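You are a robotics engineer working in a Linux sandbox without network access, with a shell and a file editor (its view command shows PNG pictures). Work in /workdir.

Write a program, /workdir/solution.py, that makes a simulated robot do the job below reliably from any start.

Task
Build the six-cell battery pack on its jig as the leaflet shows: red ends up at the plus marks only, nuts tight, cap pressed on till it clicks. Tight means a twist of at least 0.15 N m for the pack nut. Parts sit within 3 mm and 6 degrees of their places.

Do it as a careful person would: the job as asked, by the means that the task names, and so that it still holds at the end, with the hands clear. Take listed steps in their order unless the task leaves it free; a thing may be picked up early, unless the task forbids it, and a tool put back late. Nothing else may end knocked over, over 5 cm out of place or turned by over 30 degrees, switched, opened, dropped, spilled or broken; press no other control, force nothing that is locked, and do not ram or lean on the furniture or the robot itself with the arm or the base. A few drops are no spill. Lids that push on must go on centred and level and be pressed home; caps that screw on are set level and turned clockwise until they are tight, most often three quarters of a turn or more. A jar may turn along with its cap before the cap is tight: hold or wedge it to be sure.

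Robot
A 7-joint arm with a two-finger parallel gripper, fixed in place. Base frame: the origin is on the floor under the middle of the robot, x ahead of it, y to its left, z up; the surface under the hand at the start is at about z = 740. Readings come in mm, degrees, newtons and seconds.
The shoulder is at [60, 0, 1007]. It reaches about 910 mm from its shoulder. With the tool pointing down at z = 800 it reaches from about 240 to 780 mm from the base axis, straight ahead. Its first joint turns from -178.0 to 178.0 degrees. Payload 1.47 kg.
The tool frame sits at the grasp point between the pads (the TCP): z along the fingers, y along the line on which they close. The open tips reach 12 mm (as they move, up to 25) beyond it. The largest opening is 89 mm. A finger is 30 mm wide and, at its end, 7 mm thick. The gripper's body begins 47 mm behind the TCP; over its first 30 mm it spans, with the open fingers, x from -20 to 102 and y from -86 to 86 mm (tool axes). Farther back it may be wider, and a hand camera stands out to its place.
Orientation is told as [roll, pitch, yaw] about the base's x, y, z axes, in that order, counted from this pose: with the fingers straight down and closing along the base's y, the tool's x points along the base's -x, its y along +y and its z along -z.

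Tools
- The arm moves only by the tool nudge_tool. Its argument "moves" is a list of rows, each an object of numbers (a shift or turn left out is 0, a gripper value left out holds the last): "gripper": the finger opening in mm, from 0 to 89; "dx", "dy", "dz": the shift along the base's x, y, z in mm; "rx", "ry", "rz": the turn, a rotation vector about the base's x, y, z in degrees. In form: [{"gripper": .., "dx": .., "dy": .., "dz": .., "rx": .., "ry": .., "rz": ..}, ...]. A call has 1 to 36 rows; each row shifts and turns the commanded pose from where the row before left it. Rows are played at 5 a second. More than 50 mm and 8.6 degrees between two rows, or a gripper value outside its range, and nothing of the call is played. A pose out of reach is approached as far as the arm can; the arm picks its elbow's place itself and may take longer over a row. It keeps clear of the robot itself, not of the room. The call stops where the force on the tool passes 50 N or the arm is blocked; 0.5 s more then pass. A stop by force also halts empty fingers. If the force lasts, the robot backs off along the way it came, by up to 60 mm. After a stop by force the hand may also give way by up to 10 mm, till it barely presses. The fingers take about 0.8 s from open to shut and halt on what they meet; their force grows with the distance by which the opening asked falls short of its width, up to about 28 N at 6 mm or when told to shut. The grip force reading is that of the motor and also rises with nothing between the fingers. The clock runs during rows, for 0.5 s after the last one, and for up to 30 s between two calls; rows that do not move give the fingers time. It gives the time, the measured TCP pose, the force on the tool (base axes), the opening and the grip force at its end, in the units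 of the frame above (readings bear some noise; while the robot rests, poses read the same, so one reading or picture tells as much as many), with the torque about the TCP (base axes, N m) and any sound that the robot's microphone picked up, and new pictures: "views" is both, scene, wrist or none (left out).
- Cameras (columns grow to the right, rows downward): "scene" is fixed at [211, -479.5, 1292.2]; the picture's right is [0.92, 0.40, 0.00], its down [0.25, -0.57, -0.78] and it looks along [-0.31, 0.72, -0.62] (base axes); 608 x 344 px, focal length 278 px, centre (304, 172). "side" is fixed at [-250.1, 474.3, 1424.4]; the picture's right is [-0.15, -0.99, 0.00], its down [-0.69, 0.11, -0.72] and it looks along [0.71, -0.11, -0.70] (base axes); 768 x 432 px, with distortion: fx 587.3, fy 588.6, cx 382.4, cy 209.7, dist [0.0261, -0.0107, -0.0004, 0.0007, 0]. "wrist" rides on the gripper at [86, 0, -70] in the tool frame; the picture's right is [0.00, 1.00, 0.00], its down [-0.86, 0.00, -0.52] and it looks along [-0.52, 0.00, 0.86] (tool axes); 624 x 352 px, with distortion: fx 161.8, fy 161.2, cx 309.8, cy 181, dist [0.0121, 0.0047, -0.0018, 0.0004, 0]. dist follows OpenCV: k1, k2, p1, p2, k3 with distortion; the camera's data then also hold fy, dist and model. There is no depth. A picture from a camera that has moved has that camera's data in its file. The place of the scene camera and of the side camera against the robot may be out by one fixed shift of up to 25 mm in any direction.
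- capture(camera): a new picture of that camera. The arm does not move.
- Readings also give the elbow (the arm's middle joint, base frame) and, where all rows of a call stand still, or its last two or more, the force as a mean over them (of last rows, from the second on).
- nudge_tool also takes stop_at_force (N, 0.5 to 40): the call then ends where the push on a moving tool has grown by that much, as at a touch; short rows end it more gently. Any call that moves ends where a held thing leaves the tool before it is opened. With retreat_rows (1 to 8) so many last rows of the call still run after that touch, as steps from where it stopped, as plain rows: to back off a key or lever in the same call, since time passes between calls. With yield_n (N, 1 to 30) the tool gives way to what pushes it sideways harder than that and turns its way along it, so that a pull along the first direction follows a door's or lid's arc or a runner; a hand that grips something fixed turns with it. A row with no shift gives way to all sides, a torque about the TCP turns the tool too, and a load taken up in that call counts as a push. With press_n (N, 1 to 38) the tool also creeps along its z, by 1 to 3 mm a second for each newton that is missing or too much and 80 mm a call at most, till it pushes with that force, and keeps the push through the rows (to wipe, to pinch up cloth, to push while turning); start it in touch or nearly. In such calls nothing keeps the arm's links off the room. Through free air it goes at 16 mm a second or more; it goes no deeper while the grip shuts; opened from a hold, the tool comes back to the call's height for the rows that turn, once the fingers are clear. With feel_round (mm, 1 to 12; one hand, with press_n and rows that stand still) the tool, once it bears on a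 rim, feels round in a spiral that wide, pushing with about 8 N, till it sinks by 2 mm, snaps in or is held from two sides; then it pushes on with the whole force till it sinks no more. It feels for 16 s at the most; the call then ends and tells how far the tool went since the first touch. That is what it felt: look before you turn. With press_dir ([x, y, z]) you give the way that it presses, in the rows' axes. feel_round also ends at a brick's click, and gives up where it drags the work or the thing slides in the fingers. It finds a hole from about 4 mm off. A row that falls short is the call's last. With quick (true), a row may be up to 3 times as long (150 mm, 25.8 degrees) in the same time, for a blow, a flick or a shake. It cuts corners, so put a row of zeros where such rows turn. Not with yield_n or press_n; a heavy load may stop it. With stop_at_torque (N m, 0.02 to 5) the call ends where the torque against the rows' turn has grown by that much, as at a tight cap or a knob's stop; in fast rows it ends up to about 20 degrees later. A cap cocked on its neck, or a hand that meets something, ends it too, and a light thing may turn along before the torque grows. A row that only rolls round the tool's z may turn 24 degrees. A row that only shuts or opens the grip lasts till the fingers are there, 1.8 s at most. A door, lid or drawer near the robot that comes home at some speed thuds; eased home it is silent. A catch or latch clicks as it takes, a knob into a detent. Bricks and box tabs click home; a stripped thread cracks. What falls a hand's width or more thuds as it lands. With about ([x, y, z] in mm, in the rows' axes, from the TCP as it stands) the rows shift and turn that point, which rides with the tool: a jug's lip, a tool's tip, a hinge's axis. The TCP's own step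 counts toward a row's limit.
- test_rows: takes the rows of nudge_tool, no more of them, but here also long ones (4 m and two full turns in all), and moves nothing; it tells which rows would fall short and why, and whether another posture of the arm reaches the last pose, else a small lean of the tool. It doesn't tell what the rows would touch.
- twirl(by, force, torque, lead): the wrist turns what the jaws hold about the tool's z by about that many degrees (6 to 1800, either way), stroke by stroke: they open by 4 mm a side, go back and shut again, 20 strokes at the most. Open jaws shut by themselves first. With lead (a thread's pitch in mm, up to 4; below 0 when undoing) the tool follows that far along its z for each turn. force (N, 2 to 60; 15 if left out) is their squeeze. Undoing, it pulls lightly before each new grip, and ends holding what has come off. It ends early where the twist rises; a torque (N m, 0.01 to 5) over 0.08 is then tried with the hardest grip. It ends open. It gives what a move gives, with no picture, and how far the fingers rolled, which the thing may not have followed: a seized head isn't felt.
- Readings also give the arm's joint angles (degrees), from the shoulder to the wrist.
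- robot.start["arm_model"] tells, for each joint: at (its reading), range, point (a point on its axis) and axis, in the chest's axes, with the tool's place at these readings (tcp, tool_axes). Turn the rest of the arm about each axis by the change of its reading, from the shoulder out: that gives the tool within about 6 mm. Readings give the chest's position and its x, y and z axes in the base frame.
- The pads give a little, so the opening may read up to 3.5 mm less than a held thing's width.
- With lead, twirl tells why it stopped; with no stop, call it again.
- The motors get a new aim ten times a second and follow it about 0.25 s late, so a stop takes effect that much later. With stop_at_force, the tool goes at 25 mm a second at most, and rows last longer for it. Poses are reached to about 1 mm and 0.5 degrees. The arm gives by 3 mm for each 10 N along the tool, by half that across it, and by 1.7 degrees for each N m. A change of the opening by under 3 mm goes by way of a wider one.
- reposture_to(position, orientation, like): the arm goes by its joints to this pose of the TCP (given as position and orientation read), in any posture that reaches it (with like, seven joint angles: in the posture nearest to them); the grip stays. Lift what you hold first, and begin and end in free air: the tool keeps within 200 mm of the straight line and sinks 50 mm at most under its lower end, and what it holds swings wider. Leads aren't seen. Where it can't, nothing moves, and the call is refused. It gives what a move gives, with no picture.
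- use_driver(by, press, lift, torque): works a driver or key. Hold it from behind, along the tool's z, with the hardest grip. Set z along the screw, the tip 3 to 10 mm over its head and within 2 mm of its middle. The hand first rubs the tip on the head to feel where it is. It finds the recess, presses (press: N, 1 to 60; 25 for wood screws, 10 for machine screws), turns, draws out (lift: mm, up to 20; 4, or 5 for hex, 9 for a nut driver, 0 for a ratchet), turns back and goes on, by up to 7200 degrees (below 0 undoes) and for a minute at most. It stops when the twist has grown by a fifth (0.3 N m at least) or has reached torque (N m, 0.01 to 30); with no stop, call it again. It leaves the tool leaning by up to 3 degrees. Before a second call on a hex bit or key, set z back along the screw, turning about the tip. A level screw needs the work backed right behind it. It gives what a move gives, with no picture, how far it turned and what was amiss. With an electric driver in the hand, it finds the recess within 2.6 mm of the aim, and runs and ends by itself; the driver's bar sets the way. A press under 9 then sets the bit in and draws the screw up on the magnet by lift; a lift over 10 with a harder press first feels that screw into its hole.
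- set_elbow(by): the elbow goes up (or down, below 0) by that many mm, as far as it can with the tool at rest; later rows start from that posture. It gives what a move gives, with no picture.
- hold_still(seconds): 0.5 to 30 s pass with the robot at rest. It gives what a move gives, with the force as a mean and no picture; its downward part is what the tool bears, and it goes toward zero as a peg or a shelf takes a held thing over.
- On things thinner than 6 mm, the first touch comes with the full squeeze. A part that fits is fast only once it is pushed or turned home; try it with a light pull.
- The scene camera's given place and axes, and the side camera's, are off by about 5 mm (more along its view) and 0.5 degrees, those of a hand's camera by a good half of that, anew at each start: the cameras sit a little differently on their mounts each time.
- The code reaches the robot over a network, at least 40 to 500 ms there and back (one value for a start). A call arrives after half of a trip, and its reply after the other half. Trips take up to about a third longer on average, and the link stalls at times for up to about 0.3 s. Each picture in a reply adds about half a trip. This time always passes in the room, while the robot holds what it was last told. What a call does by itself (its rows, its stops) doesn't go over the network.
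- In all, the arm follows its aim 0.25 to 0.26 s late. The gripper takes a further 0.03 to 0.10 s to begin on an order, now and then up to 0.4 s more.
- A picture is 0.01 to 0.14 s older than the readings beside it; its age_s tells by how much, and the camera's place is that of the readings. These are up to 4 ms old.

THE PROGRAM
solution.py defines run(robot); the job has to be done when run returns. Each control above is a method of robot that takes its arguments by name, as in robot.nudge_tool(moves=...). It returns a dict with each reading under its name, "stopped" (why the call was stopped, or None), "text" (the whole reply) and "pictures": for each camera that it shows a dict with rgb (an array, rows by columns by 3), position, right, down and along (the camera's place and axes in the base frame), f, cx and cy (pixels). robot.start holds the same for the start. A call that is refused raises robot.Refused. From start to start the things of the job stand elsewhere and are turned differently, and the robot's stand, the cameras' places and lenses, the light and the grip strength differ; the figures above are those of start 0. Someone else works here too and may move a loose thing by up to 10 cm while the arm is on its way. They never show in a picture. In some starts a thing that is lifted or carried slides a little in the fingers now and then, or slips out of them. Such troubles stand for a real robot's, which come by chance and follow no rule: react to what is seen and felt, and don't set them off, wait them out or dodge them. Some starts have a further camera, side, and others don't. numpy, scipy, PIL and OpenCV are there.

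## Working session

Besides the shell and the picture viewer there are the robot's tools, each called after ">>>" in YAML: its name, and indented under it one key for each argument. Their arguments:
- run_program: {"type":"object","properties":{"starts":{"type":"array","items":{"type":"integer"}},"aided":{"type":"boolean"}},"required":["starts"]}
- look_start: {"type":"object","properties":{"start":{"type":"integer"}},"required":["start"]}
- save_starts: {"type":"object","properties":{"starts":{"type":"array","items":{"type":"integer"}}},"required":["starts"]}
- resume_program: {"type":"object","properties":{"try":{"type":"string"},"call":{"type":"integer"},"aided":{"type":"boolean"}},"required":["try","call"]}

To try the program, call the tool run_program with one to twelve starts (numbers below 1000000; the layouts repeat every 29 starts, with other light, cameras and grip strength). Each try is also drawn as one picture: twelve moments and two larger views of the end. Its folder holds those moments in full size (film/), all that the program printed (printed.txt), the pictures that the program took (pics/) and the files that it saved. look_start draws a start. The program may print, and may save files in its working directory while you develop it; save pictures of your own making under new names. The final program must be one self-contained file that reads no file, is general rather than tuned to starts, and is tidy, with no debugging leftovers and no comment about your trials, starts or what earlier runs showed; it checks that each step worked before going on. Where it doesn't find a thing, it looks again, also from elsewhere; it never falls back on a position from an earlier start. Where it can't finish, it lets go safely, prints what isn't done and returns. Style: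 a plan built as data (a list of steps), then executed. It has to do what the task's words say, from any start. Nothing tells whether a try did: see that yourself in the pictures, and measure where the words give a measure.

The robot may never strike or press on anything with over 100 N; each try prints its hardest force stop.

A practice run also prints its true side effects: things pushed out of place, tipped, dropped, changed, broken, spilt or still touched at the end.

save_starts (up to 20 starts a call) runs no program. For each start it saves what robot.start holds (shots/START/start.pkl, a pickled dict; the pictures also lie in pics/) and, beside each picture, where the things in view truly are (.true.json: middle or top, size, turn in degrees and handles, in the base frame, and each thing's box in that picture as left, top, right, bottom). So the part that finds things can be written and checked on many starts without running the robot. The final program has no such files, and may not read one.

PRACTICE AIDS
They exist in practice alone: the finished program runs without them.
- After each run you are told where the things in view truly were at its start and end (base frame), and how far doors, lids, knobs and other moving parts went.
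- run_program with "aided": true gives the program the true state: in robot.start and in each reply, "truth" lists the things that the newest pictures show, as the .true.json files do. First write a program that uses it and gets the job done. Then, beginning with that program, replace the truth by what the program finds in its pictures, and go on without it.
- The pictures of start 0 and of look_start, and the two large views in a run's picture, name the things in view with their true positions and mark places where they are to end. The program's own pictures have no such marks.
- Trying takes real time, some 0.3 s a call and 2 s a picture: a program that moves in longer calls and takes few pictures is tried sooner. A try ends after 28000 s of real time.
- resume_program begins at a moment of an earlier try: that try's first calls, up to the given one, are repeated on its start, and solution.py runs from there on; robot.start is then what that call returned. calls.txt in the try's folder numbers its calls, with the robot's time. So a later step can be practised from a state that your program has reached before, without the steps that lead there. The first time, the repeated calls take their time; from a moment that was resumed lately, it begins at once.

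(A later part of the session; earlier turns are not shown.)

```bash
cd /workdir; cat src/c_search.py src/d_arm.py
```

```text
# ---------------------------------------------------------------- finding parts

class Hull:
    """For a grid of points from a floor up, the share of the photos in which each shows in each colour."""

    def __init__(self, photos, centre, reach, step, top=84, floor=0.0):
        self.low = np.array([centre[0] - reach, centre[1] - reach, TABLE + floor])
        self.step = step
        axes = [np.arange(0, span + 1, step) for span in (2 * reach, 2 * reach, top)]
        self.size = np.array([len(axis) for axis in axes])
        points = (np.stack(np.meshgrid(*axes, indexing="ij"), -1).reshape(-1, 3) + self.low).astype(np.float32)
        votes, views = np.zeros((len(COLOURS), len(points)), np.float32), np.zeros(len(points), np.float32)
        for photo in photos:
            pixels, seen = photo.shows(points)
            seen = np.flatnonzero(seen)
            at = photo.index(pixels[seen])
            weight = (200 / np.maximum(np.linalg.norm(points[seen] - photo.eye, axis=1), 150)) ** 2
            votes[photo.labels[at], seen] += weight
            votes[-1, seen] += weight * photo.holes[at]
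            views[seen] += weight
        self.share = dict(zip(COLOURS, (votes / (views + 0.03)).reshape(-1, *self.size)))

    def mark_strays(self, known):
        """Notes where something small stands on the bench that is none of the known solids."""
        points = np.indices((*self.size[:2], 1)).reshape(3, -1).T * self.step + self.low + 8 * Z
        taken = ((1 - self.read("bench", points)) * (known.clearance(points) > 3)).reshape(self.size[:2])
        radius = np.hypot(*np.mgrid[-8:9, -8:9]) * self.step
        core, rim = radius < 8, (radius > 17) & (radius < 25)
        strays = ndimage.correlate(taken, core / core.sum() - 1.5 * rim / rim.sum(), mode="nearest")
        self.share["stray"] = np.repeat(np.maximum(strays, 0)[..., None], self.size[2], 2)

    def read(self, colour, points):
        at = ((points - self.low) / self.step).reshape(-1, 3).T
        return ndimage.map_coordinates(self.share[colour], at, order=1, mode="nearest").reshape(points.shape[:-1])

    def sweep(self, shape, stances):
        """For each of the stances, the shape's likeness at each place on the grid."""
        margin = int(shape.radius / self.step) + 6
        padded = {colour: np.pad(self.share[colour], ((margin,) * 2, (margin,) * 2, (0, 0)), "edge").transpose(2, 0, 1).copy()
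                  for colour, _, _ in shape.probes}
        for T in stances:
            score = np.zeros(self.size[:2], np.float32)
            for colour, weight, points in shape.probes:
                total = np.zeros_like(score)
                for x, y, z in (apply(T, points) / self.step).round().astype(int) + (margin, margin, 0):
                    total += padded[colour][min(max(z, 0), self.size[2] - 1), x:x + self.size[0], y:y + self.size[1]]
                score += weight / len(points) * total
            yield score

    def likeness(self, shape, places, turns):
        """How well the shape's colours are borne out in each of these poses."""
        score = np.zeros(len(places))
        for colour, weight, points in shape.probes:
            score += weight * self.read(colour, places[:, None] + points @ turns.transpose(0, 2, 1)).mean(1)
        foot = places[:, 2] + (turns[:, 2] @ shape.corners.T).min(1) - self.low[2]
        return score - 0.03 * np.maximum(-foot - 1.5, 0) - 0.01 * np.maximum(foot - 22, 0)

    def climb(self, shape, T, random):
        """The likeliest pose near T, and its score."""
        place, turn = apply(T, shape.middle), T[:3, :3]
        for spread in (4, 3, 3, 2, 2, 1.5, 1, 1):
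            steps = random.normal(0, spread, (80, 3)) * np.where(shape.extent > 100, 1.5, 0.7)
            twists = (random.normal(0, spread, (80, 3)) * shape.freedom) @ turn.T * (Z if shape.small else 1)
            turns = Rotation.from_rotvec(twists).as_matrix() @ turn
            best = np.argsort(-self.likeness(shape, place + steps @ turn.T - turns @ shape.middle, turns))[:8]
            place, turn = place + turn @ steps[best].mean(0), cv2.Rodrigues(twists[best].mean(0))[0] @ turn
        T = pose(place - turn @ shape.middle, turn)
        return self.likeness(shape, T[None, :3, 3], T[None, :3, :3])[0], T

    def guesses(self, shape, count):
        """The likeliest poses of a shape, so many for each way to lie, with their likenesses."""
        xs, ys = np.indices(self.size[:2])
        random = np.random.default_rng(0)
        for family in shape.stances:
            scores = np.array(list(self.sweep(shape, family)))
            best, stance = scores.max(0), scores.argmax(0)
            for _ in range(count):
                x, y = np.unravel_index(best.argmax(), best.shape)
                if best[x, y] > 0.2:
                    yield self.climb(shape, shifted(family[stance[x, y]], self.low + self.step * np.array([x, y, 0])), random)
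                best[np.hypot(xs - x, ys - y) * self.step < 10 + 0.2 * shape.radius] = 0


def resting_axis(shape, T):
    """The pose with a round part's y turned upward, and the axis of the part that comes nearest to pointing up."""
    if shape.round and 1 < tilt_of(T) < 179:
        T = T @ level((0, 0, 0), heading(T[2, :2]) - 90)
    return T, shape.ups[np.argmax(shape.ups @ T[2, :3])]


def lean_of(thing):
    """How far a thing is from lying flat on one of its faces."""
    T, up = resting_axis(thing.shape, thing.T)
    return angle(T[:3, :3] @ up, Z)


def sunk(thing):
    """How far a thing reaches below the bench top."""
    return TABLE - apply(thing.T, thing.shape.corners)[:, 2].min()


def turned(shape, T, R):
    """The pose T, turned by R about the part's middle."""
    return pose(apply(T, shape.middle) - R @ T[:3, :3] @ shape.middle, R @ T[:3, :3])


def on_bench(thing):
    """Lays a thing flat on the bench, and gives the belief that it stays so."""
    thing.T = level(np.r_[thing.T[:2, 3], TABLE], heading(thing.T[:3, 0]))
    return Prior(thing.T, (6, 6, 0.02), (0.01, 0.01, 5))


def score_of(thing, photos, blockers):
    """How well the photos bear a thing out (0 to 1), and how much of it they show."""
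    edges, colours, amount = evidence(thing, photos, blockers)
    return edges * (colours + thing.shape.gloss * (1 - colours)), amount


def refine(thing, photos, blockers, reaches=(4, 3, 2, 2)):
    """Fits a thing to the nearest photos that show it, flat if it is nearly so, and scores it."""
    shape, middle = thing.shape, thing.middle
    photos = [photo for photo in photos if not shape.small or photo.shows(middle[None])[1][0]]
    photos = sorted(photos, key=lambda photo: np.linalg.norm(photo.eye - middle))[:6 if shape.small else 9]
    if shape.grips:
        fit([thing], photos, [Prior(thing.T, 4, 8)], reaches, [blockers])
        thing.T, up = resting_axis(shape, thing.T)
        if lean_of(thing) < shape.slack:
            thing.T = turned(shape, thing.T, swing(thing.T[:3, :3] @ up, Z))
            fit([thing], photos, [Prior(thing.T, 3, (0.02, 0.02, 5))], (2, 2), [blockers])
    else:
        fit([thing], photos, [on_bench(thing)], reaches, [blockers])
    thing.score, amount = score_of(thing, photos, blockers)
    return amount * (thing.score - 0.3)


def polish(thing, merit, photos, blockers):
    """Fits a thing anew from poses round its own, and a small one from all its stances too; gives the best."""
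    shape, idle = thing.shape, 0
    for attempt in range(5):
        starts = [shifted(thing.T, step * axis) for axis, step in grid(thing.T[:3, :3].T, (-6, 6))]
        if shape.small and attempt % 2:
            floor = np.r_[thing.middle[:2], TABLE + max(-sunk(thing) - 4, 0)]
            starts = [shifted(T, floor) for family in shape.stances for T in family if apply(T, shape.corners)[:, 2].min() < 1]
        rivals = [Thing(shape, T) for T in starts]
        merits = [refine(rival, photos, blockers) if sunk(rival) < 8 else -np.inf for rival in rivals]
        idle += 1
        if max(merits) > merit + 0.05 * abs(merit):
            thing, merit, idle = rivals[np.argmax(merits)], max(merits), 0
        if idle > shape.small or thing.score > 0.65:
            break
    return thing


def detect(shape, count, hull, photos, known, hints=(), wanted=1):
    """Things of a shape that fit the photos and don't take up the room of known ones, best first.

    count is the number of guesses for each way to lie. A hint, or a long part, may lie among the placed parts.
    """
    blockers = solids_of(known)
    core = (shape.skin + shape.middle) / 2

    def shared(thing, others):
        return (solids_of(others).clearance(apply(thing.T, core)) < 1.5).mean()

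    def twice(thing, others):
        return any(np.linalg.norm((other.middle - thing.middle)[:2]) < 0.9 * shape.extent[:2].min()
                   for other in others if other.shape is shape)

    if shape.small:
        hull.mark_strays(blockers)
    tries = []
    for i, T in enumerate([*hints, *(T for _, T in hull.guesses(shape, count))]):
        thing = Thing(shape, T)
        rivals = [other for other in known if not (other.placed and (i < len(hints) or shape.long))]
        if shared(thing, rivals) < 0.6:
            tries.append((refine(thing, photos, blockers), thing, rivals))
    found = []
    for merit, thing, rivals in sorted(tries, key=lambda entry: -entry[0]):
        if twice(thing, known + found) or np.linalg.norm(thing.middle[:2]) < BASE_RADIUS:
            continue
        if shape.grips and 0.2 < thing.score < 0.6 and len(found) < (len(hints) if shape.small else wanted + 2):
            thing = polish(thing, merit, photos, blockers)
        if sunk(thing) < 4 and shared(thing, rivals + found) < 0.3 and not twice(thing, known + found):
            around = np.array(ring(shape.radius + 10, [TABLE + 2])) + thing.middle * (1, 1, 0)
            homely = np.maximum(hull.read("bench", around), blockers.clearance(around) < 5).mean()
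            thing.likeness = hull.likeness(shape, thing.T[None, :3, 3], thing.T[None, :3, :3])[0] * min(0.2 + 1.3 * homely, 1)
            found.append(thing)
    return sorted(found, key=lambda thing: -thing.merit)


def face_patch(photos, T, points, normal, blockers):
    """Colours (photos by points by 3) of points on a part's face, from the photos that show them all."""
    points, normal, patches = apply(T, points), T[:3, :3] @ normal, []
    for photo in photos:
        pixels, seen = photo.shows(points, blockers)
        if seen.all() and unit(photo.eye - points.mean(0)) @ normal > 0.35:
            patches.append(sample(photo.balanced, pixels[None])[0])
    return np.array(patches).reshape(-1, len(points), 3)


def redness(holder, photos, side, blockers):
    """For each slot, how red the mark is on this side of the holder; nan where it isn't seen."""
    values = []
    for x in SLOTS:
        colours = face_patch(photos, holder.T, grid(x + np.arange(-5, 6), [15.2 * side], range(11, 22)), side * Y, blockers)
        excess = np.percentile((colours[..., 0] - colours[..., 1]) / (colours[..., 0] + 40), 85, axis=1)
        values.append(excess.mean() if len(colours) else np.nan)
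    return np.array(values)


def hollowness(cap, photos, end):
    """How much darker than its rim the inside of one of the cap's ends is; nan if it isn't seen."""
    xs = (-9.6, -9.0, 9.0, 9.6, -6, -4, 4, 6)
    colours = face_patch(photos, cap.T, grid(xs, (-2, 0, 2), [CAP_TOP * (end > 0)]), end * Z, None)
    if not len(colours):
        return np.nan
    rim, pit = np.log(colours[..., 0] + 5).reshape(len(colours), 2, -1).mean((0, 2))
    return rim - pit


def stereo(left, right, search=96):
    """Surface points from two photos taken side by side."""
    across = unit(right.eye - left.eye)
    if across @ left.frame[:3, 0] < 0:
        return stereo(right, left)
    ahead = unit(np.cross(across, left.frame[:3, 1]))
    focal = left.focal[0]
    columns, rows = np.meshgrid(np.arange(-search, left.width), np.arange(left.height))
    rays = np.dstack([(columns - left.centre[0]) / focal, (rows - left.centre[1]) / focal, np.ones(rows.shape)])
    rays = rays @ [across, np.cross(ahead, across), ahead]
    images, usable = [], []
    for photo in (left, right):
        pixels, seen = photo.shows(photo.eye + 100 * rays)
        images.append(np.clip(sample(photo.balanced, pixels) * seen[..., None], 0, 255).astype(np.uint8))
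        usable.append(ndimage.minimum_filter(seen, 9))
    matcher = cv2.StereoSGBM_create(0, search, 5, P1=300, P2=2400, disp12MaxDiff=1, uniquenessRatio=15,
                                    speckleWindowSize=150, speckleRange=2, mode=cv2.STEREO_SGBM_MODE_HH)
    shift = matcher.compute(*images) / 16
    texture = ndimage.uniform_filter(np.abs(ndimage.gaussian_filter(images[0].mean(2), 1, order=(0, 1))), 3)
    good = (shift > 8) & ((texture > 1.2) | (images[0].max(2) < 75)) & usable[0]
    good &= usable[1][rows, np.clip(columns + search - shift.round().astype(int), 0, rows.shape[1] - 1)]
    return left.eye + rays[good] * (focal * np.linalg.norm(right.eye - left.eye) / shift[good])[:, None]


# ---------------------------------------------------------------- the arm

TOOL_DOWN = np.diag([-1.0, 1.0, -1.0])
CAMERA = np.array([86.0, 0.0, -70.0])
WRIST_RADIUS = 75.0


class Trouble(Exception):
    """A step didn't go as intended."""


def hand_axes(bearing, pitch=0.0, roll=0.0):
    """Tool axes with the camera toward the bearing; pitch lifts the camera (31 makes it look straight down)."""
    return spin(Z, bearing + 180) @ spin(Y, pitch) @ spin(X, roll) @ TOOL_DOWN


class Kinematics:
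    def __init__(self, start):
        model = start["arm_model"]
        chest = np.array(start["chest position"], float)
        self.at = np.array(model["at"], float)
        self.range = np.array(model["range"], float)
        self.points = np.array(model["point"], float) + chest
        self.axes = unit(model["axis"])
        u, _, vt = np.linalg.svd(np.array(model["tool_axes"], float).T)
        self.tcp = pose(np.array(model["tcp"]) + chest, u @ vt)
        self.shoulder = self.points[0]
        self.cross = np.array([np.cross(np.eye(3), a) for a in self.axes])

    def forward(self, joints):
        """Tool poses, and the joints' points and axes, for rows of joint angles."""
        turns = np.radians(joints - self.at)
        R, p = np.tile(np.eye(3), (len(joints), 1, 1)), np.zeros((len(joints), 3))
        points, axes = [], []
        for i, K in enumerate(self.cross):
            points.append(R @ self.points[i] + p)
            axes.append(R @ self.axes[i])
            a = turns[:, i, None, None]
            R = R @ (np.eye(3) + np.sin(a) * K + (1 - np.cos(a)) * (K @ K))
            p = points[-1] - R @ self.points[i]
        return R @ self.tcp[:3, :3], R @ self.tcp[:3, 3] + p, np.stack(points, 1), np.stack(axes, 1)

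    def bearing(self, p):
        return heading(p[:2] - self.shoulder[:2])

    def solve(self, poses):
        """Elbow-up joint angles for the poses, and how many degrees each has to spare (below 0: out of reach)."""
        poses = np.array(poses).reshape(-1, 4, 4)
        wrist = poses[:, :3, 3] - 150 * poses[:, :3, 2] - self.shoulder
        joints = np.tile([0.0, 10.0, 0.0, 110.0, 0.0, 60.0, 0.0], (len(poses), 1))
        joints[:, 0] = np.degrees(np.arctan2(wrist[:, 1], wrist[:, 0]))
        joints[:, 6] = wrap(joints[:, 0] - np.degrees(np.arctan2(poses[:, 1, 0], poses[:, 0, 0])))
        free = [0, 1, 3, 4, 5, 6]
        for _ in range(25):
            R, p, points, axes = self.forward(joints)
            miss = np.c_[(poses[:, :3, 3] - p) / 300, Rotation.from_matrix(poses[:, :3, :3] @ R.transpose(0, 2, 1)).as_rotvec()]
            J = np.concatenate([np.cross(axes, p[:, None] - points) / 300, axes], 2)[:, free]
            step = np.linalg.solve(J @ J.transpose(0, 2, 1) + 1e-3 * np.eye(6), J @ miss[..., None])[..., 0]
            joints[:, free] += np.degrees(step / np.maximum(1, np.abs(step).max(1, keepdims=True) / 0.4))
        joints[:, 6] = wrap(joints[:, 6])
        spare = np.minimum(joints - self.range[:, 0], self.range[:, 1] - joints)
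        spare[:, 1] = np.minimum(joints[:, 1] + 45, spare[:, 1])
        spare[:, 3] = np.minimum(joints[:, 3] - 25, spare[:, 3] + 3)
        spare[:, 6] -= 25
        return joints, np.where(np.linalg.norm(miss, axis=1) < 0.004, spare.min(1), -90)

    def strain(self, poses, obstacles):
        """A cost for each pose that grows toward the ends of the arm's reach, and as the wrist comes near to things."""
        joints, spare = self.solve(poses)
        spare = np.minimum(spare, obstacles.distances(self.forward(joints)[2][:, 5]) - WRIST_RADIUS)
        return np.where(spare < 0, np.inf, (np.maximum(30 - spare, 0) / 10) ** 2 + np.abs(joints[:, 6]) / 150)

    def within_reach(self, poses):
        """The poses, each moved toward the shoulder or away from it if the arm needs that."""
        poses, steps = list(poses), sorted(range(-150, 121, 10), key=abs)
        for i in np.flatnonzero(self.solve(poses)[1] < 0):
            outward = unit((poses[i][:3, 3] - self.shoulder) * (1, 1, 0))
            tries = [shifted(poses[i], step * outward) for step in steps]
            poses[i] = tries[np.argmax(self.solve(tries)[1] > 0)]
        return poses

    def misplaced(self, joints, T):
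        """Whether the arm is far from its elbow-up posture for this pose."""
        usual, spare = self.solve(T)
        return spare[0] < -5 or np.abs(usual[0] - joints)[[1, 3, 5]].max() > 45

    def split(self, T):
        """A tool pose as a lean (rotation vector) and a camera bearing counted from the outward direction."""
        lean = swing(-Z, T[:3, 2])
        return rotvec(lean), wrap(heading(lean.T @ T[:3, 0]) - self.bearing(T[:3, 3]))

    def between(self, A, B, step=40.0, turn=7.5):
        """Poses from A to B, on an arc round the shoulder; the wrist turns the way that keeps off its stop."""
        ends = []
        for T in (A, B):
            lean, roll = self.split(T)
            ends.append(np.r_[np.linalg.norm((T[:3, 3] - self.shoulder)[:2]), T[2, 3], self.bearing(T[:3, 3]), roll, lean])
        change = ends[1] - ends[0]
        if abs(wrap(change[3])) < 20:
            change[3] = wrap(change[3])
        length = np.linalg.norm([*change[:2], np.radians(change[2]) * max(ends[0][0], ends[1][0])])
        n = np.ceil(max(1, length / step, (abs(change[2] + change[3]) + np.linalg.norm(change[4:])) / turn))
        poses = []
        for radius, z, bearing, roll, *lean in ends[0] + np.outer(np.arange(1, n + 1) / n, change):
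            place = self.shoulder * (1, 1, 0) + spin(Z, bearing) @ (radius, 0, z)
            poses.append(pose(place, cv2.Rodrigues(np.radians(lean))[0] @ hand_axes(bearing + roll)))
        return poses


class Arm:
    """The robot's controls, with the pose last commanded kept beside the pose read."""

    def __init__(self, robot):
        self.robot = robot
        self.reading = robot.start
        self.kinematics = Kinematics(robot.start)
        self.lens = Lens()
        self.aim, self.trust = self.tool, 1
        self.heard = ""

    @property
    def tool(self):
        R = Rotation.from_euler("xyz", self.reading["orientation"], degrees=True).as_matrix()
        return pose(self.reading["position"], R @ TOOL_DOWN)

    @property
    def opening(self):
        return self.reading["gripper_width"]

    @property
    def stopped(self):
        return self.reading.get("stopped") or "the pose is out of reach"

    def call(self, name, **arguments):
        try:
            reply = getattr(self.robot, name)(**arguments)
        except self.robot.Refused as refusal:
            raise Trouble(f"{name} was refused: {refusal}") from None
        if "position" in reply:
            self.reading = reply
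        self.heard += str(reply.get("heard") or "")
        return reply

    def lose_aim(self):
        self.aim, self.trust = self.tool, 1

    def photo(self, reply=None):
        reply = reply or self.call("capture", camera="wrist")
        return Photo(reply["pictures"]["wrist"], self.tool, self.opening, self.lens)

    def rows(self, poses):
        rows = []
        for A, B in zip([self.aim] + poses, poses):
            values = np.r_[B[:3, 3].round(1) - A[:3, 3].round(1), rotvec(B[:3, :3] @ A[:3, :3].T)]
            rows.append(dict(zip(("dx", "dy", "dz", "rx", "ry", "rz"), map(float, values.round(4)))))
        return rows

    def follow(self, poses, grip=None, **options):
        """Plays the poses in order; tells whether the last was reached without a stop.

        Each move ends a little off at random, so the commanded pose is taken from the mean over the last few.
        """
        legs, poses = zip([self.aim] + poses, poses), []
        for A, B in legs:
            n = int(np.ceil(max(np.divide(gap(A, B), (48, 8.2)))))
            poses += [blend(A, B, k / n) for k in range(1, n)] + [B]
        for first in range(0, len(poses), 36):
            part = poses[first:first + 36]
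            rows = self.rows(part)
            if grip is not None:
                rows[0]["gripper"] = float(grip)
            reply = self.call("nudge_tool", moves=rows, **options)
            if reply["stopped"] or "out of reach" in reply["text"]:
                self.lose_aim()
                return False
            self.aim = part[-1]
        self.trust = 1 if "press_n" in options else min(self.trust + 1, 4)
        self.aim = blend(self.aim, self.tool, 1 / self.trust)
        return True

    def line(self, target, step=40.0, rest=0, **options):
        return self.follow(self.kinematics.between(self.aim, target, step) + [target] * rest, **options)

    def go(self, poses, grip=None):
        """A move through free air."""
        if not self.follow(poses, grip):
            raise Trouble(f"a move ended early: {self.stopped}")

    def glide(self, target, step=40.0):
        self.go(self.kinematics.between(self.aim, target, step) + [target])

    def grip(self, opening, rows=1):
        self.call("nudge_tool", moves=[{"gripper": float(opening)}] * rows)
        return self.opening

    def reposture(self, T):
        """Goes to the pose by the joints, with the elbow up."""
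        angles = Rotation.from_matrix(T[:3, :3] @ TOOL_DOWN).as_euler("xyz", degrees=True)
        self.call("reposture_to", position=T[:3, 3].tolist(), orientation=angles.tolist(),
                  like=self.kinematics.solve(T)[0][0].tolist())
        self.lose_aim()
```

```bash
cd /workdir; cat src/e_bench.py src/f_mover.py
```

```text
# ---------------------------------------------------------------- what is on the bench

# Each shape, how many there are, and how many guesses of each stance to try when all the bench is searched.
KIT = ((HOLDER, 1, 3), (SPACER, 1, 2), (BOARD, 1, 2), (CELL, 6, 9), (STAND, 1, 4), (TRAY, 1, 4), (PEGBOARD, 1, 4),
       (CAP, 1, 6), (NUT, 2, 14))
OPEN = 89.0
ZONE = 420.0


def opaque(points, photos):
    """Those of the points through which no photo shows the bench."""
    for photo in photos:
        pixels, seen = photo.shows(points)
        points = points[~(seen & photo.plain_bench[photo.index(pixels)])]
    return points


def substantial(points):
    """The points without the small clumps that hang in the air."""
    pairs = KDTree(points).query_pairs(25, output_type="ndarray")
    _, clump = connected_components(coo_array((np.ones(len(pairs)), pairs.T), (len(points),) * 2))
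    return points[(np.bincount(clump)[clump] > 15) | np.isin(clump, clump[points[:, 2] < TABLE + 70])]


class Obstacles:
    """Surface points of the things about, and of the clutter, to keep a moving body away from."""

    def __init__(self, things, clutter):
        self.things, self.tests = things, 0
        clouds = [apply(thing.T, thing.shape.skin) for thing in things] + [clutter]
        self.points = np.concatenate(clouds)
        self.tree = KDTree(self.points)
        self.owner = np.repeat(np.arange(len(clouds)), [len(cloud) for cloud in clouds])

    def distances(self, points):
        return np.minimum(self.tree.query(points)[0], points[:, 2] - TABLE)

    def gaps(self, body, poses, limit=20.0):
        """The body's least distance, over the poses, to each thing, then to the clutter, then to the bench."""
        gaps = np.full(len(self.things) + 2, limit)
        for T in poses:
            self.tests += 1
            balls = self.tree.query_ball_point(apply(T, body.frames[:, :3, 3]), np.linalg.norm(body.half, axis=1) + limit)
            near = np.unique(np.concatenate(balls)).astype(int)
            np.minimum.at(gaps, self.owner[near], body.clearance((self.points[near] - T[:3, 3]) @ T[:3, :3]))
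            gaps[-1] = min(gaps[-1], body.bounds(T)[0][2] - TABLE)
        return gaps


class Bench:
    """The things found so far, points on everything else that stands up, and the bare parts of the bench."""

    def __init__(self):
        self.jig, self.things, self.missing = None, [], []
        self.clutter = np.zeros((0, 3))
        self.bare = self.corner = self.step = None

    def all(self, shape, placed=None):
        return [thing for thing in self.things if thing.shape is shape and placed in (None, thing.placed)]

    def others(self, *things):
        return [thing for thing in self.things if thing not in things]

    def obstacles(self, *without):
        return Obstacles(self.others(*without), self.clutter)

    def covers(self, thing):
        return np.linalg.norm(thing.middle - self.jig.middle) < ZONE

    def fence_in(self):
        """Takes the bench to be crowded beyond the zone that is surveyed."""
        fence = [spin(Z, a) @ (radius, 0, 75) for a, radius in grid(np.arange(0, 360, 1.5), ZONE + np.arange(50, 150, 30))]
        self.clutter = np.r_[self.clutter, self.jig.T[:3, 3] + fence]

    def add_clutter(self, pair, photos):
        """Notes what a stereo pair shows above the bench. Tall things are taken to go on behind what is seen of them."""
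        points = stereo(*pair)
        points = opaque(points[(points[:, 2] > TABLE + 12) & (points[:, 2] < TABLE + 320)], photos)
        cells, counts = np.unique((points / 8).round(), axis=0, return_counts=True)
        points = substantial(8 * cells[counts > 2])
        tall = points[points[:, 2] > TABLE + 100]
        behind = np.concatenate([tall + depth * unit((tall - pair[0].eye) * (1, 1, 0)) for depth in range(12, 73, 12)])
        self.clutter = np.unique(np.r_[self.clutter, points, opaque(8 * (behind / 8).round(), photos)], axis=0)

    def claim(self, thing, margin=16):
        """Drops the clutter that is part of a known thing."""
        self.clutter = self.clutter[thing.solids.clearance(self.clutter) > margin]

    def map_bare(self, hull):
        self.corner, self.step = hull.low[:2], hull.step
        bare = np.pad(hull.share["bench"][:, :, 0] > 0.5, 1)
        covered = (self.clutter[self.clutter[:, 2] > TABLE + 100, :2] - self.corner) / self.step + 1
        bare[tuple(np.clip(covered.round().astype(int), 0, len(bare) - 1).T)] = False
        self.bare = ndimage.distance_transform_edt(bare)[1:-1, 1:-1] * self.step

    def room(self, points):
        """How far the bench is bare round each point."""
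        at = (points[..., :2] - self.corner) / self.step
        return ndimage.map_coordinates(self.bare, np.moveaxis(at, -1, 0), order=1)


# ---------------------------------------------------------------- moving among the things

Grasp = namedtuple("Grasp", "cost hold point width opening")
Move = namedtuple("Move", "cost grasp start goal blockers")
PITCHES = (0, 12, -12, 25, -25, 40, -40)
SITES_TRIED, PATIENCE = 16, 6000
STANDOFF = 40.0
HEADROOM = 105.0
RELEASE = 10.0


@functools.cache
def grasps_of(shape, with_rough):
    """Families of ways to grip a shape, one for each attitude of the hand; a hold is the tool's pose in the part's frame."""
    families = []
    for (point, across, width, bites, cost, rough), side, face, pitch in grid(shape.grips, (1, -1), range(0, 360, 90), PITCHES):
        if with_rough or not rough:
            y, z = side * across, spin(across, face + pitch) @ np.roll(across, 1)
            axes = np.c_[np.cross(y, z), y, z]
            family = [Grasp(cost + abs(pitch) / 30 + bites[bite] + 9 / spare + abs(aside) / 3,
                            pose(point + axes @ (aside, 0, bite - tip_reach(width)), axes), point, width, width + spare)
                      for bite, spare, aside in grid(bites, (18, 9), (0, 5, -5, 9, -9))]
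            families.append(sorted(family, key=lambda grasp: grasp.cost))
    return families


def lean_cost(tools):
    """A cost for the hand's lean in each of the poses."""
    lean = np.degrees(np.arccos(np.clip(-tools[:, 2, 2], -1, 1)))
    return np.where((lean < 80) & (np.abs(tools[:, 2, 1]) < 0.8), (lean / 20) ** 1.5, np.inf)


def way_out(T):
    """The most upward direction in which the fingers slide off what is between them."""
    return unit(Z - T[:3, 1] * T[2, 1])


class Mover:
    """Chooses grips and routes that keep the hand, and what it holds, off everything else."""

    def __init__(self, robot):
        self.arm, self.bench = Arm(robot), Bench()
        self.kinematics = self.arm.kinematics
        self.held = self.hold = None
        self.mishaps = []

    def body(self, opening):
        hand = hand_solids(opening)
        return hand + self.held.shape.solids.at(inverse(self.hold)) if self.held else hand

    def rise(self, T, height, step):
        """Poses from T up to that height, as straight as the arm's reach allows."""
        climb = max(height - T[2, 3], 0)
        return [T] + self.kinematics.within_reach(shifted(T, h * Z) for h in np.linspace(0, climb, int(climb / step) + 2)[1:])

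    def travel(self, target, opening=None):
        """Up as far as needed, across, and down to the target."""
        between, within_reach, start = self.kinematics.between, self.kinematics.within_reach, self.arm.aim
        obstacles = self.bench.obstacles(self.held)
        body = self.body(max(opening or 0, self.arm.opening))
        lowest = max(start[2, 3], target[2, 3])
        if gap(start, target)[0] > 60:
            lowest = max(lowest, *(T[2, 3] + TABLE + HEADROOM - body.bounds(T)[0][2] for T in (start, target)))
        for height in np.arange(lowest, max(lowest + 1, 1120), 15):
            up, over = within_reach(shifted(T, (height - T[2, 3]) * Z) for T in (start, target))
            if obstacles.gaps(body, [up] + within_reach(between(up, over, 25))).min() > 14:
                break
        else:
            raise Trouble("there is no clear way")
        step = 30 if self.held else 45
        if gap(start, up)[0] > 2:
            self.arm.go(self.rise(start, height, step)[1:] + [up])
        self.arm.go(within_reach(between(up, over, step)) + self.rise(target, height, 25)[::-1] + [target], opening)

    def crowding(self, obstacles, T, grasp, opening, movable):
        """The cost of bringing the hand to T and closing it from that opening, and the movable things in its way."""
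        shut = T @ pose((0, 0, tip_reach(grasp.width) - tip_reach(opening)))
        gaps = np.inf
        for poses in ([shut], [shifted(T, d * way_out(T)) for d in (18, STANDOFF)]):
            gaps = np.minimum(gaps, obstacles.gaps(hand_solids(opening), poses, 12.0))
            blockers = [thing for thing, distance in zip(obstacles.things, gaps) if distance < 2 and thing in movable]
            fixed = np.array([thing not in blockers for thing in obstacles.things] + [True, False])
            if gaps[fixed].min() < 0.5:
                return np.inf, []
        mishaps = sum(np.less(gap(T, other), (20, 35)).all() for other in self.mishaps)
        return (((12 - gaps[fixed]) / 5) ** 2).sum() + 50 * len(blockers) + 15 * mishaps, blockers

    def efforts(self, obstacles, family, sites):
        """For each grasp of the family and each (cost, pose) of the part, the cost with the arm's effort added."""
        tools = np.array([T for _, T in sites])[None] @ np.array([grasp.hold for grasp in family])[:, None]
        lowest = (tools[..., 2, :3] @ hand_solids(family[0].width).corners().T).min(2) + tools[..., 2, 3]
        costs = np.where(lowest > TABLE + 1, lean_cost(tools[0]) + [cost for cost, _ in sites], np.inf)
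        possible = np.isfinite(costs).any(0)
        if possible.any():
            costs[:, possible] += self.kinematics.strain(tools[0, possible], obstacles)
        return costs

    def roomiest(self, obstacles, grasp, opening, sites, costs, movable, bound):
        """The site at which the grasp costs least, if less than the bound: its cost, its pose and what is in the way."""
        best = (np.inf, None, [])
        for i in np.argsort(costs)[:SITES_TRIED]:
            if costs[i] >= min(best[0], bound):
                break
            cost, blockers = self.crowding(obstacles, sites[i][1] @ grasp.hold, grasp, opening, movable)
            if costs[i] + cost < best[0]:
                best = (costs[i] + cost, sites[i][1], blockers)
        return best

    def in_the_way(self, thing, T, heights, margin, movable):
        """The movable things that the thing would meet at these heights over the pose T."""
        gaps = Obstacles(movable, np.zeros((0, 3))).gaps(thing.shape.solids, [shifted(T, h * Z) for h in heights])
        return [other for other, distance in zip(movable, gaps) if distance < margin]

    def choose(self, thing, goals, movable, rough=False):
        """The best grip that takes the thing to one of the goals, given as (cost, pose), or None."""
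        if not goals:
            return None
        starts = [(0, thing.T @ twin) for twin in thing.shape.twins[:None if thing.shape.round else 1]]
        here, there = self.bench.obstacles(), self.bench.obstacles(thing)
        ends, families = [np.array([T for _, T in sites]) for sites in (starts, goals)], grasps_of(thing.shape, rough)
        least = [family[0].cost + sum(lean_cost(poses @ family[0].hold).min() for poses in ends) for family in families]
        best = Move(np.inf, None, None, None, [])
        for i in np.argsort(least):
            if least[i] + min(cost for cost, _ in goals) >= best.cost or here.tests + there.tests > PATIENCE:
                break
            for grasp, picks, places in zip(families[i], self.efforts(here, families[i], starts), self.efforts(there, families[i], goals)):
                if grasp.cost + picks.min() + places.min() < best.cost:
                    spare = best.cost - grasp.cost
                    pick, start, near = self.roomiest(here, grasp, grasp.opening, starts, picks, movable, spare - places.min())
                    if pick < spare:
                        place, goal, far = self.roomiest(there, grasp, grasp.width + RELEASE, goals, places, movable, spare - pick)
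                        if pick + place < spare:
                            best = Move(grasp.cost + pick + place, grasp, start, goal, far + near)
        if best.grasp is None:
            return None
        return best._replace(blockers=self.in_the_way(thing, best.goal, (0, 15, 30, 45), 4.0, movable)
                             + self.in_the_way(thing, thing.T, (6, 15, 30), -2.0, movable) + best.blockers)

    def free_places(self, thing, up, keep_off=(), wanted=None):
        """Poses on bare bench, as (cost, pose), in which the thing rests with that axis of its own up.

        If another axis is to be turned up next, there should be room for the hand on that side.
        """
        shape, bench = thing.shape, self.bench
        stance = pose(R=swing(up, Z))
        stance = shifted(stance, (*-apply(stance, shape.middle)[:2], -apply(stance, shape.skin)[:, 2].min()))
        outline = apply(stance, shape.skin[::max(1, len(shape.skin) // 60)])
        spots = np.array(grid(*(np.arange(-360, 361, 20) + c for c in bench.jig.T[:2, 3]), [TABLE]))
        outward = (spots - self.kinematics.shoulder) * (1, 1, 0)
        costs = np.linalg.norm(spots - thing.middle, axis=1) / 150 + np.maximum(np.abs(np.linalg.norm(outward, axis=1) - 480) - 100, 0) / 50
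        others = solids_of(bench.others(thing))
        costs += np.maximum(70 - solids_of([bench.jig, *keep_off]).clearance(spots), 0) / 8
        costs += np.maximum(50 - np.minimum(bench.room(spots), others.clearance(spots)), 0) / 10
        places = []
        while len(places) < 200 and np.isfinite(costs.min()):
            i, before = np.argmin(costs), len(places)
            for yaw in range(0, 360, 30):
                footprint, T = apply(level(spots[i], yaw), outline), level(spots[i], yaw) @ stance
                if bench.room(footprint).min() > 10 and others.clearance(footprint).min() > 18:
                    side = np.zeros(3) if wanted is None else T[:3, :3] @ wanted * (1, 1, 0)
                    tight = np.maximum(50 - others.clearance(spots[i] + 20 * Z + np.outer((50, 100), side)), 0).sum() / 20
                    places.append((costs[i] + 4 * max(side @ unit(outward[i]) + 0.5, 0) + tight, T))
            costs[np.linalg.norm(spots - spots[i], axis=1) < (35 if len(places) > before else 1)] = np.inf
        return places
```

```bash
cd /workdir; cat src/g_scout.py src/h_handler.py
```

```text
# ---------------------------------------------------------------- looking

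# Camera places in the jig's frame, the camera's side, and its pitch. Each high one gives a stereo pair.
SURVEY = (((-30, -110, 280), 180, 25), ((-250, -110, 300), 180, 25), ((-220, 30, 300), 180, 30),
          ((-70, -20, 190), 180, 5), ((70, -20, 190), 0, 5), ((60, 30, 280), 0, 20), ((200, -100, 300), 0, 25))
CAMERA_AXES = np.array([[0.0, 1.0, 0.0], [-0.86, 0.0, -0.52], [-0.52, 0.0, 0.86]])
SURE = 0.42
FLOORS = (0, 30, 76)  # What a fallen part may lie on: the bench, the holder, the top of the pack.


class Scout(Mover):
    """Finds the things with the hand camera and keeps track of them."""

    def photo(self):
        """Takes a photo, and doubts the things that it should show but doesn't."""
        photo = self.arm.photo()
        if self.held:
            self.held.T = self.arm.tool @ inverse(self.hold)
        for thing in self.bench.others(self.held):
            if thing.shape.grips and not thing.placed and np.linalg.norm(thing.middle - photo.eye) < 260:
                edges, colours, amount = evidence(thing, [photo], solids_of(self.bench.others(thing)))
                thing.doubtful |= amount > 25 and edges < 0.25 and colours < 0.4
        return photo

    def look(self, targets, count=2, beyond=72.0, subject=None, facing=None, earlier=()):
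        """Photos of the target points, so far beyond the fingers, from sides well apart from each other and earlier ones."""
        point = (targets.min(0) + targets.max(0)) / 2
        outward = self.kinematics.bearing(point)
        views, costs = [], []
        for side, pitch, out in grid(range(-140, 141, 28), (0, 20, -15, 40), (0, 60, -60, 120, -120)):
            R = hand_axes(outward + side, pitch)
            views.append(pose(point - R @ (10, 0, beyond) + spin(Z, outward) @ (out, 0, 0), R))
            costs.append(abs(pitch) / 25 + abs(out) / 30)
        obstacles, blockers = self.bench.obstacles(), solids_of(self.bench.others(subject))
        costs = costs + self.kinematics.strain(views, obstacles)
        eyes = np.array([apply(T, CAMERA) for T in views])
        if facing is not None:
            costs += 25 * np.maximum(0.75 - unit(eyes - point) @ facing, 0)
        hand, photos = finger_solids(OPEN) + PALM, []
        for _ in range(count):
            order = costs + [gap(T, self.arm.aim)[1] / 120 for T in views]
            for photo in [*earlier, *photos]:
                order += [max(55 - angle(eye - point, photo.eye - point), 0) / 6 for eye in eyes]
            best = (np.inf, None)
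            for i in np.argsort(order):
                if order[i] >= best[0]:
                    break
                q = (apply(inverse(views[i]), targets) - CAMERA) @ CAMERA_AXES.T
                seen = (np.abs(q[:, :2]) < q[:, 2:] * (1.5, 0.85)).all(1)
                seen &= ~(blockers + hand.at(views[i])).hide(eyes[i], targets)
                cost = order[i] + 12 * (1 - seen.mean())
                if cost < best[0] and obstacles.gaps(hand_solids(OPEN), [views[i]]).min() > 14:
                    best = (cost, views[i])
            if best[1] is not None:
                self.travel(best[1], OPEN)
                photos.append(self.photo())
        if not photos and beyond < 200:
            return self.look(targets, count, beyond + 50, subject, facing, earlier)
        return photos

    def look_at(self, thing, count=2):
        return self.look(apply(thing.T, thing.shape.spots[:, :3]), count, subject=thing)

    def spot_jig(self, photos, centre, reach):
        """The best match for the jig; where its arrow is hidden, that is taken to face the robot."""
        best = Thing(JIG, level(centre))
        for _, T in Hull(photos, centre, reach, 4, 20).guesses(JIG, 4):
            for twin in (T, T @ level((0, 0, 0), 180)):
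                jig = Thing(JIG, twin)
                fit([jig], photos, [Prior(on_bench(jig).T, (8, 8, 1), (0.1, 0.1, 5))])
                edges, colours, _ = evidence(jig, photos)
                jig.score = edges + 0.3 * colours + 0.03 * np.sign(jig.T[:2, 1] @ jig.T[:2, 3]) - 0.03
                best = max(best, jig, key=lambda thing: thing.score)
        return best

    def find_jig(self):
        """Rises to a good posture and looks round from there until it sees the jig."""
        arm, shoulder = self.arm, self.kinematics.shoulder
        jig = self.spot_jig([arm.photo(arm.robot.start)], (400, 100, TABLE), 520)
        rise = max(1040 - arm.aim[2, 3], 0)
        arm.follow([shifted(arm.aim, rise * share * Z) for share in np.linspace(0, 1, int(rise / 40) + 2)], OPEN)
        first = np.clip(self.kinematics.bearing(arm.aim[:3, 3]), -20, 50)
        for bearing in (first, 45, 10, -25):
            T = pose(shoulder * (1, 1, 0) + spin(Z, bearing) @ (400, 0, 1020), hand_axes(bearing + 90, 20))
            arm.reposture(T) if bearing is first else arm.glide(T)
            if jig.score < 0.75:
                jig = max(jig, self.spot_jig([arm.photo()], (400, 100, TABLE), 520), key=lambda thing: thing.score)
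            if jig.score >= 0.75:
                break
        if jig.score < 0.6:
            raise Trouble("the jig wasn't found")
        self.bench.jig, self.bench.things = jig, [jig]

    def sweep_bench(self):
        """Photos of all the bench round the jig, and its stereo pairs."""
        jig, photos, pairs = self.bench.jig, [], []
        for place, side, pitch in SURVEY:
            R = hand_axes(heading(jig.T[:3, 0]) + side, pitch)
            views = [pose(apply(jig.T, place + step * Y) - R @ CAMERA, R) for step in ((0, 50) if place[2] > 200 else (0,))]
            if self.kinematics.solve(views)[1].min() > -5:
                for T in views:
                    self.travel(T, OPEN)
                    photos.append(self.arm.photo())
                if len(views) == 2:
                    pairs.append(photos[-2:])
        return photos, pairs

    def calibrate(self, photos):
        """Finds the jig's place and the camera's mount together, from several first guesses."""
        jig, lens, tries = self.bench.jig, self.arm.lens, []
        start = self.spot_jig(photos, jig.middle, 220).T
        for x, y in grid((-5, 0, 5), (-3, 3)):
            jig.T, lens.mount = start @ pose((x, y, 0)), np.eye(4)
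            fit([jig], photos, [on_bench(jig)], (8, 6, 5, 4, 3, 2, 2), lens=lens)
            tries.append((evidence(jig, photos)[0], jig.T, lens.mount))
        jig.score, jig.T, lens.mount = max(tries, key=lambda entry: entry[0])
        if jig.score < 0.5:
            raise Trouble("the jig isn't seen clearly")

    def survey(self):
        """Calibrates the camera on the jig, and takes stock of the parts and of all that stands about."""
        bench, jig = self.bench, self.bench.jig
        photos, pairs = self.sweep_bench()
        self.calibrate(photos)
        for pair in pairs:
            bench.add_clutter(pair, photos)
        bench.fence_in()
        hull = Hull(photos, jig.middle, 400, 4)
        bench.map_bare(hull)
        bench.things = [jig]
        for shape, count, tries in KIT:
            found = [thing for thing in detect(shape, tries, hull, photos, bench.things, wanted=count) if bench.covers(thing)]
            found.sort(key=lambda thing: np.linalg.norm(thing.middle - jig.middle) > 360 and thing.score < 0.55)
            bench.things += found[:count]
            for thing in found[:count]:
                thing.doubtful = bool(shape.grips) and thing.score < 0.55
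            if shape.grips:
                bench.missing += [Thing(shape, None) for _ in range(len(found), count)]
        firm = [thing for thing in bench.things if thing.score > 0.55 and not thing.shape.small]
        priors = [Prior(thing.T, 2, 0.5) if thing.shape.grips else on_bench(thing) for thing in firm]
        fit(firm, photos, priors, (3, 2, 2), [solids_of(bench.others(thing)) for thing in firm], self.arm.lens)
        for thing in bench.things:
            if not thing.doubtful:
                bench.claim(thing)

    def examine(self, thing, T):
        """Looks closely for the thing at and round T; if it is there, notes its pose and gives the photos."""
        shape, bench, photos = thing.shape, self.bench, []
        for _ in range(3):
            guess = Thing(shape, T)
            photos += self.look(apply(T, shape.spots[:, :3]), 3 if shape.small and not photos else 2, subject=thing, earlier=photos)
            hull = Hull(photos, guess.middle, 130, 3, floor=max(-sunk(guess) - 22, 0))
            found = [other for other in detect(shape, 2, hull, photos, bench.others(thing), [T])
                     if bench.covers(other) and other.likeness > 0.25
                     and other.score > SURE * (0.7 if np.linalg.norm(other.middle - guess.middle) < 25 else 1)]
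            self.log("examine", thing, guess, found)
            if not found:
                return None
            T, score = found[0].T, found[0].score
            if np.linalg.norm(found[0].middle - guess.middle) > 25:
                photos = []
            elif score > SURE + 0.1 * (len(photos) < 4):
                thing.T, thing.score, thing.doubtful = T, score, False
                bench.claim(thing)
                return photos
        return None

    def candidates(self, thing, photos, centre, reach, count):
        """The likeliest poses of the thing round the centre, on the bench or on the pack."""
        bench, found = self.bench, []
        for floor in FLOORS if bench.all(HOLDER, True) else FLOORS[:1]:
            hull = Hull(photos, bench.jig.middle, 130, 3, floor=floor) if floor else Hull(photos, centre, reach, 4)
            found += detect(thing.shape, 2 if floor else count, hull, photos, bench.others(thing))
        return [other.T for other in sorted(found, key=lambda other: -other.merit) if other.merit > 0.27 and bench.covers(other)]

    def leads(self, thing, thorough):
        """Poses in which the thing may be: as last known, then from ever wider looks."""
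        bench = self.bench
        if thing.T is not None:
            last = thing.middle
            yield thing.T
            yield from self.candidates(thing, self.look(last[None], 3, 170), last, 240, 5)[:2]
        if thorough:
            yield from self.candidates(thing, self.sweep_bench()[0], bench.jig.middle, ZONE, 12)[:4]

    def locate(self, thing, thorough=True):
        """Finds a loose thing, and gives close photos of it."""
        for T in self.leads(thing, thorough):
            photos = self.examine(thing, T)
            if photos:
                if thing in self.bench.missing:
                    self.bench.missing.remove(thing)
                    self.bench.things.append(thing)
                return photos
            if thing in self.bench.things:
                self.bench.things.remove(thing)
                self.bench.missing.append(thing)
        thing.T = None
        raise Trouble(f"the {thing.shape.name} wasn't found")

    def settle_doubts(self):
        for thing in [thing for thing in self.bench.things if thing.doubtful]:
            try:
                self.locate(thing, False)
            except Trouble as trouble:
                print(f"Looking round: {trouble}.")

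    def log(self, *what):
        pass


# ---------------------------------------------------------------- picking up and putting down

SEATED = 2.4
CATCH = 1.0


def squared(hold, grasp):
    """A hold as the closing fingers leave it: with the thing square to them and midway between them."""
    R = swing(hold[:3, 1], grasp.hold[:3, 1]) @ hold[:3, :3]
    return pose(grasp.point - R @ (apply(inverse(hold), grasp.point) * (1, 0, 1)), R)


class Handler(Scout):
    """Takes things from where they lie to where they should be."""

    grasp = None

    def loose(self, *but):
        return [thing for thing in self.bench.others(*but) if thing.shape.grips and not thing.placed]

    def withdraw(self, distance=STANDOFF):
        arm = self.arm
        arm.lose_aim()
        if not arm.line(shifted(arm.aim, distance * way_out(arm.aim)), 10, stop_at_force=15):
            raise Trouble(f"the hand can't draw back: {arm.stopped}")

    def pick(self, thing, move, photos):
        arm, name, grasp = self.arm, thing.shape.name, move.grasp
        thing.T = move.start
        T = thing.T @ grasp.hold
        self.travel(shifted(T, STANDOFF * way_out(T)), grasp.opening)
        photo, blockers = self.photo(), solids_of(self.bench.others(thing))
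        edges, _, amount = evidence(thing, [photo], blockers)
        self.log("standoff", thing, edges, amount)
        if amount > 10 and edges < 0.2:
            raise Trouble(f"the {name} is no longer where it was")
        fit([thing], photos + [photo], [Prior(thing.T, 1, (0.3, 0.3, 1))], (2, 2), [blockers])
        T = thing.T @ grasp.hold
        self.mishaps.append(T)
        for distance in (15, 0):
            if not arm.line(shifted(T, distance * way_out(T)), 5, stop_at_force=4) and gap(arm.tool, T)[0] > 2.5:
                raise Trouble(f"the fingers met something on the way to the {name}")
        hold = squared(inverse(thing.T) @ arm.tool, grasp)
        if not -4.5 < arm.grip(0, 2) - grasp.width < 2:
            width = arm.opening
            arm.grip(grasp.opening)
            raise Trouble(f"the fingers shut to {width:.0f} mm, which isn't the {name}")
        self.held, self.hold, self.grasp = thing, hold, grasp
        self.mishaps.pop()
        self.log("gripped", thing)
        # A plate that is cocked on the posts comes free only if it is levelled on the way up.
        lifted = turned(thing.shape, thing.T, swing(thing.T[:3, 2], Z)) if thing.shape.long and tilt_of(thing.T) < 10 else thing.T
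        if not arm.line(shifted(lifted @ inverse(thing.T) @ arm.aim, 26 * Z), 5, stop_at_force=12) or not self.holding():
            raise Trouble(f"the {name} didn't come up with the hand")

    def holding(self):
        return self.held is not None and self.arm.opening > max(self.grasp.width - 6, 2)

    def feel_hold(self):
        if not self.holding():
            raise Trouble(f"the {self.held.shape.name} slipped out")

    def check_hold(self):
        """Looks at the held thing, corrects the hold if it has slid or turned between the pads, and gives the photo."""
        self.feel_hold()
        photo, thing = self.photo(), self.held
        across, out, believed = photo.tool[:3, 1], way_out(photo.tool), thing.T
        axes, point = np.c_[np.cross(across, out), across, out], apply(believed, self.grasp.point)
        shift, tilt = (0.25, 0.4) if thing.shape.long else (0.1, 0.03)
        fit([thing], [photo], [Prior(believed, shift, tilt)], (2, 2))
        tries = [(evidence(thing, [photo])[0], thing.T)]
        for drop, turn in grid((3, 8, 14), (0, 8, -8, 20, -20)):
            R = spin(across, turn)
            thing.T = pose(point - R @ point - drop * out, R) @ believed
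            fit([thing], [photo], [Prior(thing.T, (shift, shift, 3), (tilt, 5 if turn else tilt, tilt), axes)], (4, 3, 2, 2))
            tries.append((evidence(thing, [photo])[0] - (0.3 if turn else 0.1) - 0.003 * drop, thing.T))
        thing.T = max(tries, key=lambda entry: entry[0])[1]
        self.log("hold", thing, believed, tries[0][0], max(entry[0] for entry in tries[1:]) + 0.15)
        self.hold = inverse(thing.T) @ photo.tool
        return photo

    def hover(self, goal, entry):
        """Carries the held thing to well over where it may first meet something, and gives a photo from there."""
        self.travel(shifted(goal @ self.hold, (entry + 25) * Z))
        return self.check_hold()

    def approach(self, goal, entry):
        """Brings the held thing to just over where it may first meet something."""
        arm, T = self.arm, goal @ self.hold
        if self.bench.obstacles(self.held).gaps(hand_solids(self.grasp.width), [T]).min() < -1:
            raise Trouble(f"the {self.held.shape.name} has shifted too far in the fingers")
        arm.lose_aim()
        for height in (entry + 25, entry + 13, entry + 4):
            if not arm.line(shifted(T, height * Z), 4, stop_at_force=4):
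                break

    def sink(self, goal, force):
        """Lowers the held thing till it bears; gives how far over the goal it is then."""
        arm, height = self.arm, (goal @ self.hold)[2, 3]
        arm.line(shifted(arm.aim, (height - arm.aim[2, 3] - 12) * Z), 2.5, stop_at_force=force)
        self.feel_hold()
        self.log("lower", self.held, goal @ self.hold)
        return arm.tool[2, 3] - height

    def work_in(self, goal, radius):
        """Lowers the held thing, feeling round for as long as that gets it deeper; gives how far over the goal it ends."""
        before, short = np.inf, self.sink(goal, 6)
        while SEATED < short < before - 1.5:
            self.arm.follow([self.arm.aim] * 3, press_n=10, feel_round=radius, press_dir=[0, 0, -1])
            before, short = short, self.sink(goal, 6)
        return short

    def thread(self, goal, entry):
        """Taps the held plate down, each time where the posts most likely still are, till both are in its holes."""
        arm, holes = self.arm, grid(POSTS, [0], [0])
        guesses = [goal @ level((x, y, 0), yaw) for x, y, yaw in np.random.default_rng(0).normal(0, (0.9, 0.9, 0.35), (300, 3))]
        posts, odds = np.array([apply(T, holes)[:, :2] for T in guesses]), np.ones(len(guesses))
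        caught = np.linalg.norm(posts[:, None] - posts, axis=-1).max(-1) < CATCH
        for _ in range(10):
            T = guesses[np.argmax(caught @ odds)] @ self.hold
            arm.line(shifted(T, (entry + 4) * Z), 2.5, rest=3, stop_at_force=4)
            free = arm.reading
            through = arm.line(shifted(T, (entry - 5) * Z), 1.5, rest=3, stop_at_force=2.5)
            self.feel_hold()
            self.log("tap", self.held, goal @ self.hold, free, through)
            if through:
                return True
            tried = apply(arm.tool @ inverse(self.hold), holes)[:, :2]
            odds *= np.where(np.linalg.norm(posts - tried, axis=-1).max(-1) < CATCH, 0.2, 1)
        return False

    def let_go(self):
        thing, self.held = self.held, None
        thing.T = self.arm.tool @ inverse(self.hold)
        self.arm.grip(self.grasp.width + RELEASE, 2)
        self.withdraw()

    def set_down(self, goal):
        thing = self.held
        self.hover(goal, 0)
        self.approach(goal, 0)
        if self.sink(goal, 2.5) > 12:
            self.mishaps.append(goal @ self.hold)
            raise Trouble(f"the {thing.shape.name} met something where it was to be set down")
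        self.let_go()

    def fetch(self, thing, goals, inspect=None, pending=()):
        """Picks the thing up, to go to one of the goals, after clearing the way; gives that goal.

        goals gives (cost, pose) pairs. A thing that no one grip takes there is first set down in a handier way.
        """
        for _ in range(6):
            photos = self.locate(thing)
            if inspect:
                inspect(thing, photos)
            self.settle_doubts()
            wanted = goals()
            move = self.choose(thing, wanted, self.loose(thing, *pending))
            self.log("move", thing, move)
            if move is None:
                self.restage(thing, wanted[0][1][2, :3] if wanted else Z, photos)
            elif move.blockers:
                self.clear_away(move.blockers[0], [thing, *pending])
            else:
                self.pick(thing, move, photos)
                return move.goal
        raise Trouble(f"no way was found to take the {thing.shape.name}")

    def clear_away(self, thing, pending):
        self.set_down(self.fetch(thing, lambda: self.free_places(thing, resting_axis(thing.shape, thing.T)[1], pending), None, pending))

    def restage(self, thing, up, photos):
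        """Sets the thing down on bare bench, with the axis up, or as near to that as one grip allows."""
        for axis in sorted([*thing.shape.ups, *thing.shape.leans], key=lambda axis: -axis @ up):
            move = self.choose(thing, self.free_places(thing, axis, wanted=up), [], rough=True)
            self.log("move", thing, move)
            if move:
                self.pick(thing, move, photos)
                return self.set_down(move.goal)
        self.bench.claim(thing, 40)
        raise Trouble(f"the {thing.shape.name} can't be gripped where it lies")

    def note_drop(self):
        """Takes the thing that was held to lie below the hand, and doubts what it may have hit."""
        thing, self.held = self.held, None
        thing.T = self.arm.tool @ inverse(self.hold)
        below = solids_of(self.bench.others(thing))
        while sunk(thing) < -2 and below.clearance(apply(thing.T, thing.shape.skin)).min() > 0:
            thing.T = shifted(thing.T, -2 * Z)
        for other in self.loose():
            other.doubtful |= np.linalg.norm(other.middle - thing.middle) < thing.shape.radius + other.shape.radius + 40

    def recover(self):
        """Gets the hand free and empty, and the arm back into its usual posture."""
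        arm = self.arm
        if self.held and not self.holding():
            self.note_drop()
        if arm.tool[2, 3] < TABLE + 170:
            self.withdraw()
        if self.kinematics.misplaced(arm.reading["joint angles"], arm.tool):
            self.reset_posture()
        if self.held:
            thing = self.held
            self.check_hold()
            grasp, places = self.grasp._replace(hold=self.hold), self.free_places(thing, thing.T[2, :3])
            obstacles = self.bench.obstacles(thing)
            costs = self.efforts(obstacles, [grasp], places)[0] if places else []
            _, goal, _ = self.roomiest(obstacles, grasp, grasp.width + RELEASE, places, costs, [], np.inf)
            if goal is None:
                raise Trouble(f"there is no place for the {thing.shape.name}")
            self.set_down(goal)

    def abandon(self):
        """Lowers what is still held straight down till it bears, lets go, and starts afresh from the usual posture."""
        arm = self.arm
        arm.lose_aim()
        if self.held:
            self.held.T = arm.tool @ inverse(self.hold)
            arm.line(shifted(arm.aim, (sunk(self.held) - 5) * Z), 5, stop_at_force=3)
            self.let_go()
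        self.reset_posture()

    def stand_clear(self):
        self.arm.lose_aim()
        self.arm.follow(self.rise(self.arm.aim, 1000, 30))

    def reset_posture(self):
        arm = self.arm
        self.stand_clear()
        bearing = self.kinematics.bearing(arm.aim[:3, 3])
        arm.reposture(pose(self.kinematics.shoulder * (1, 1, 0) + spin(Z, bearing) @ (400, 0, 1020), hand_axes(bearing, 10)))
```

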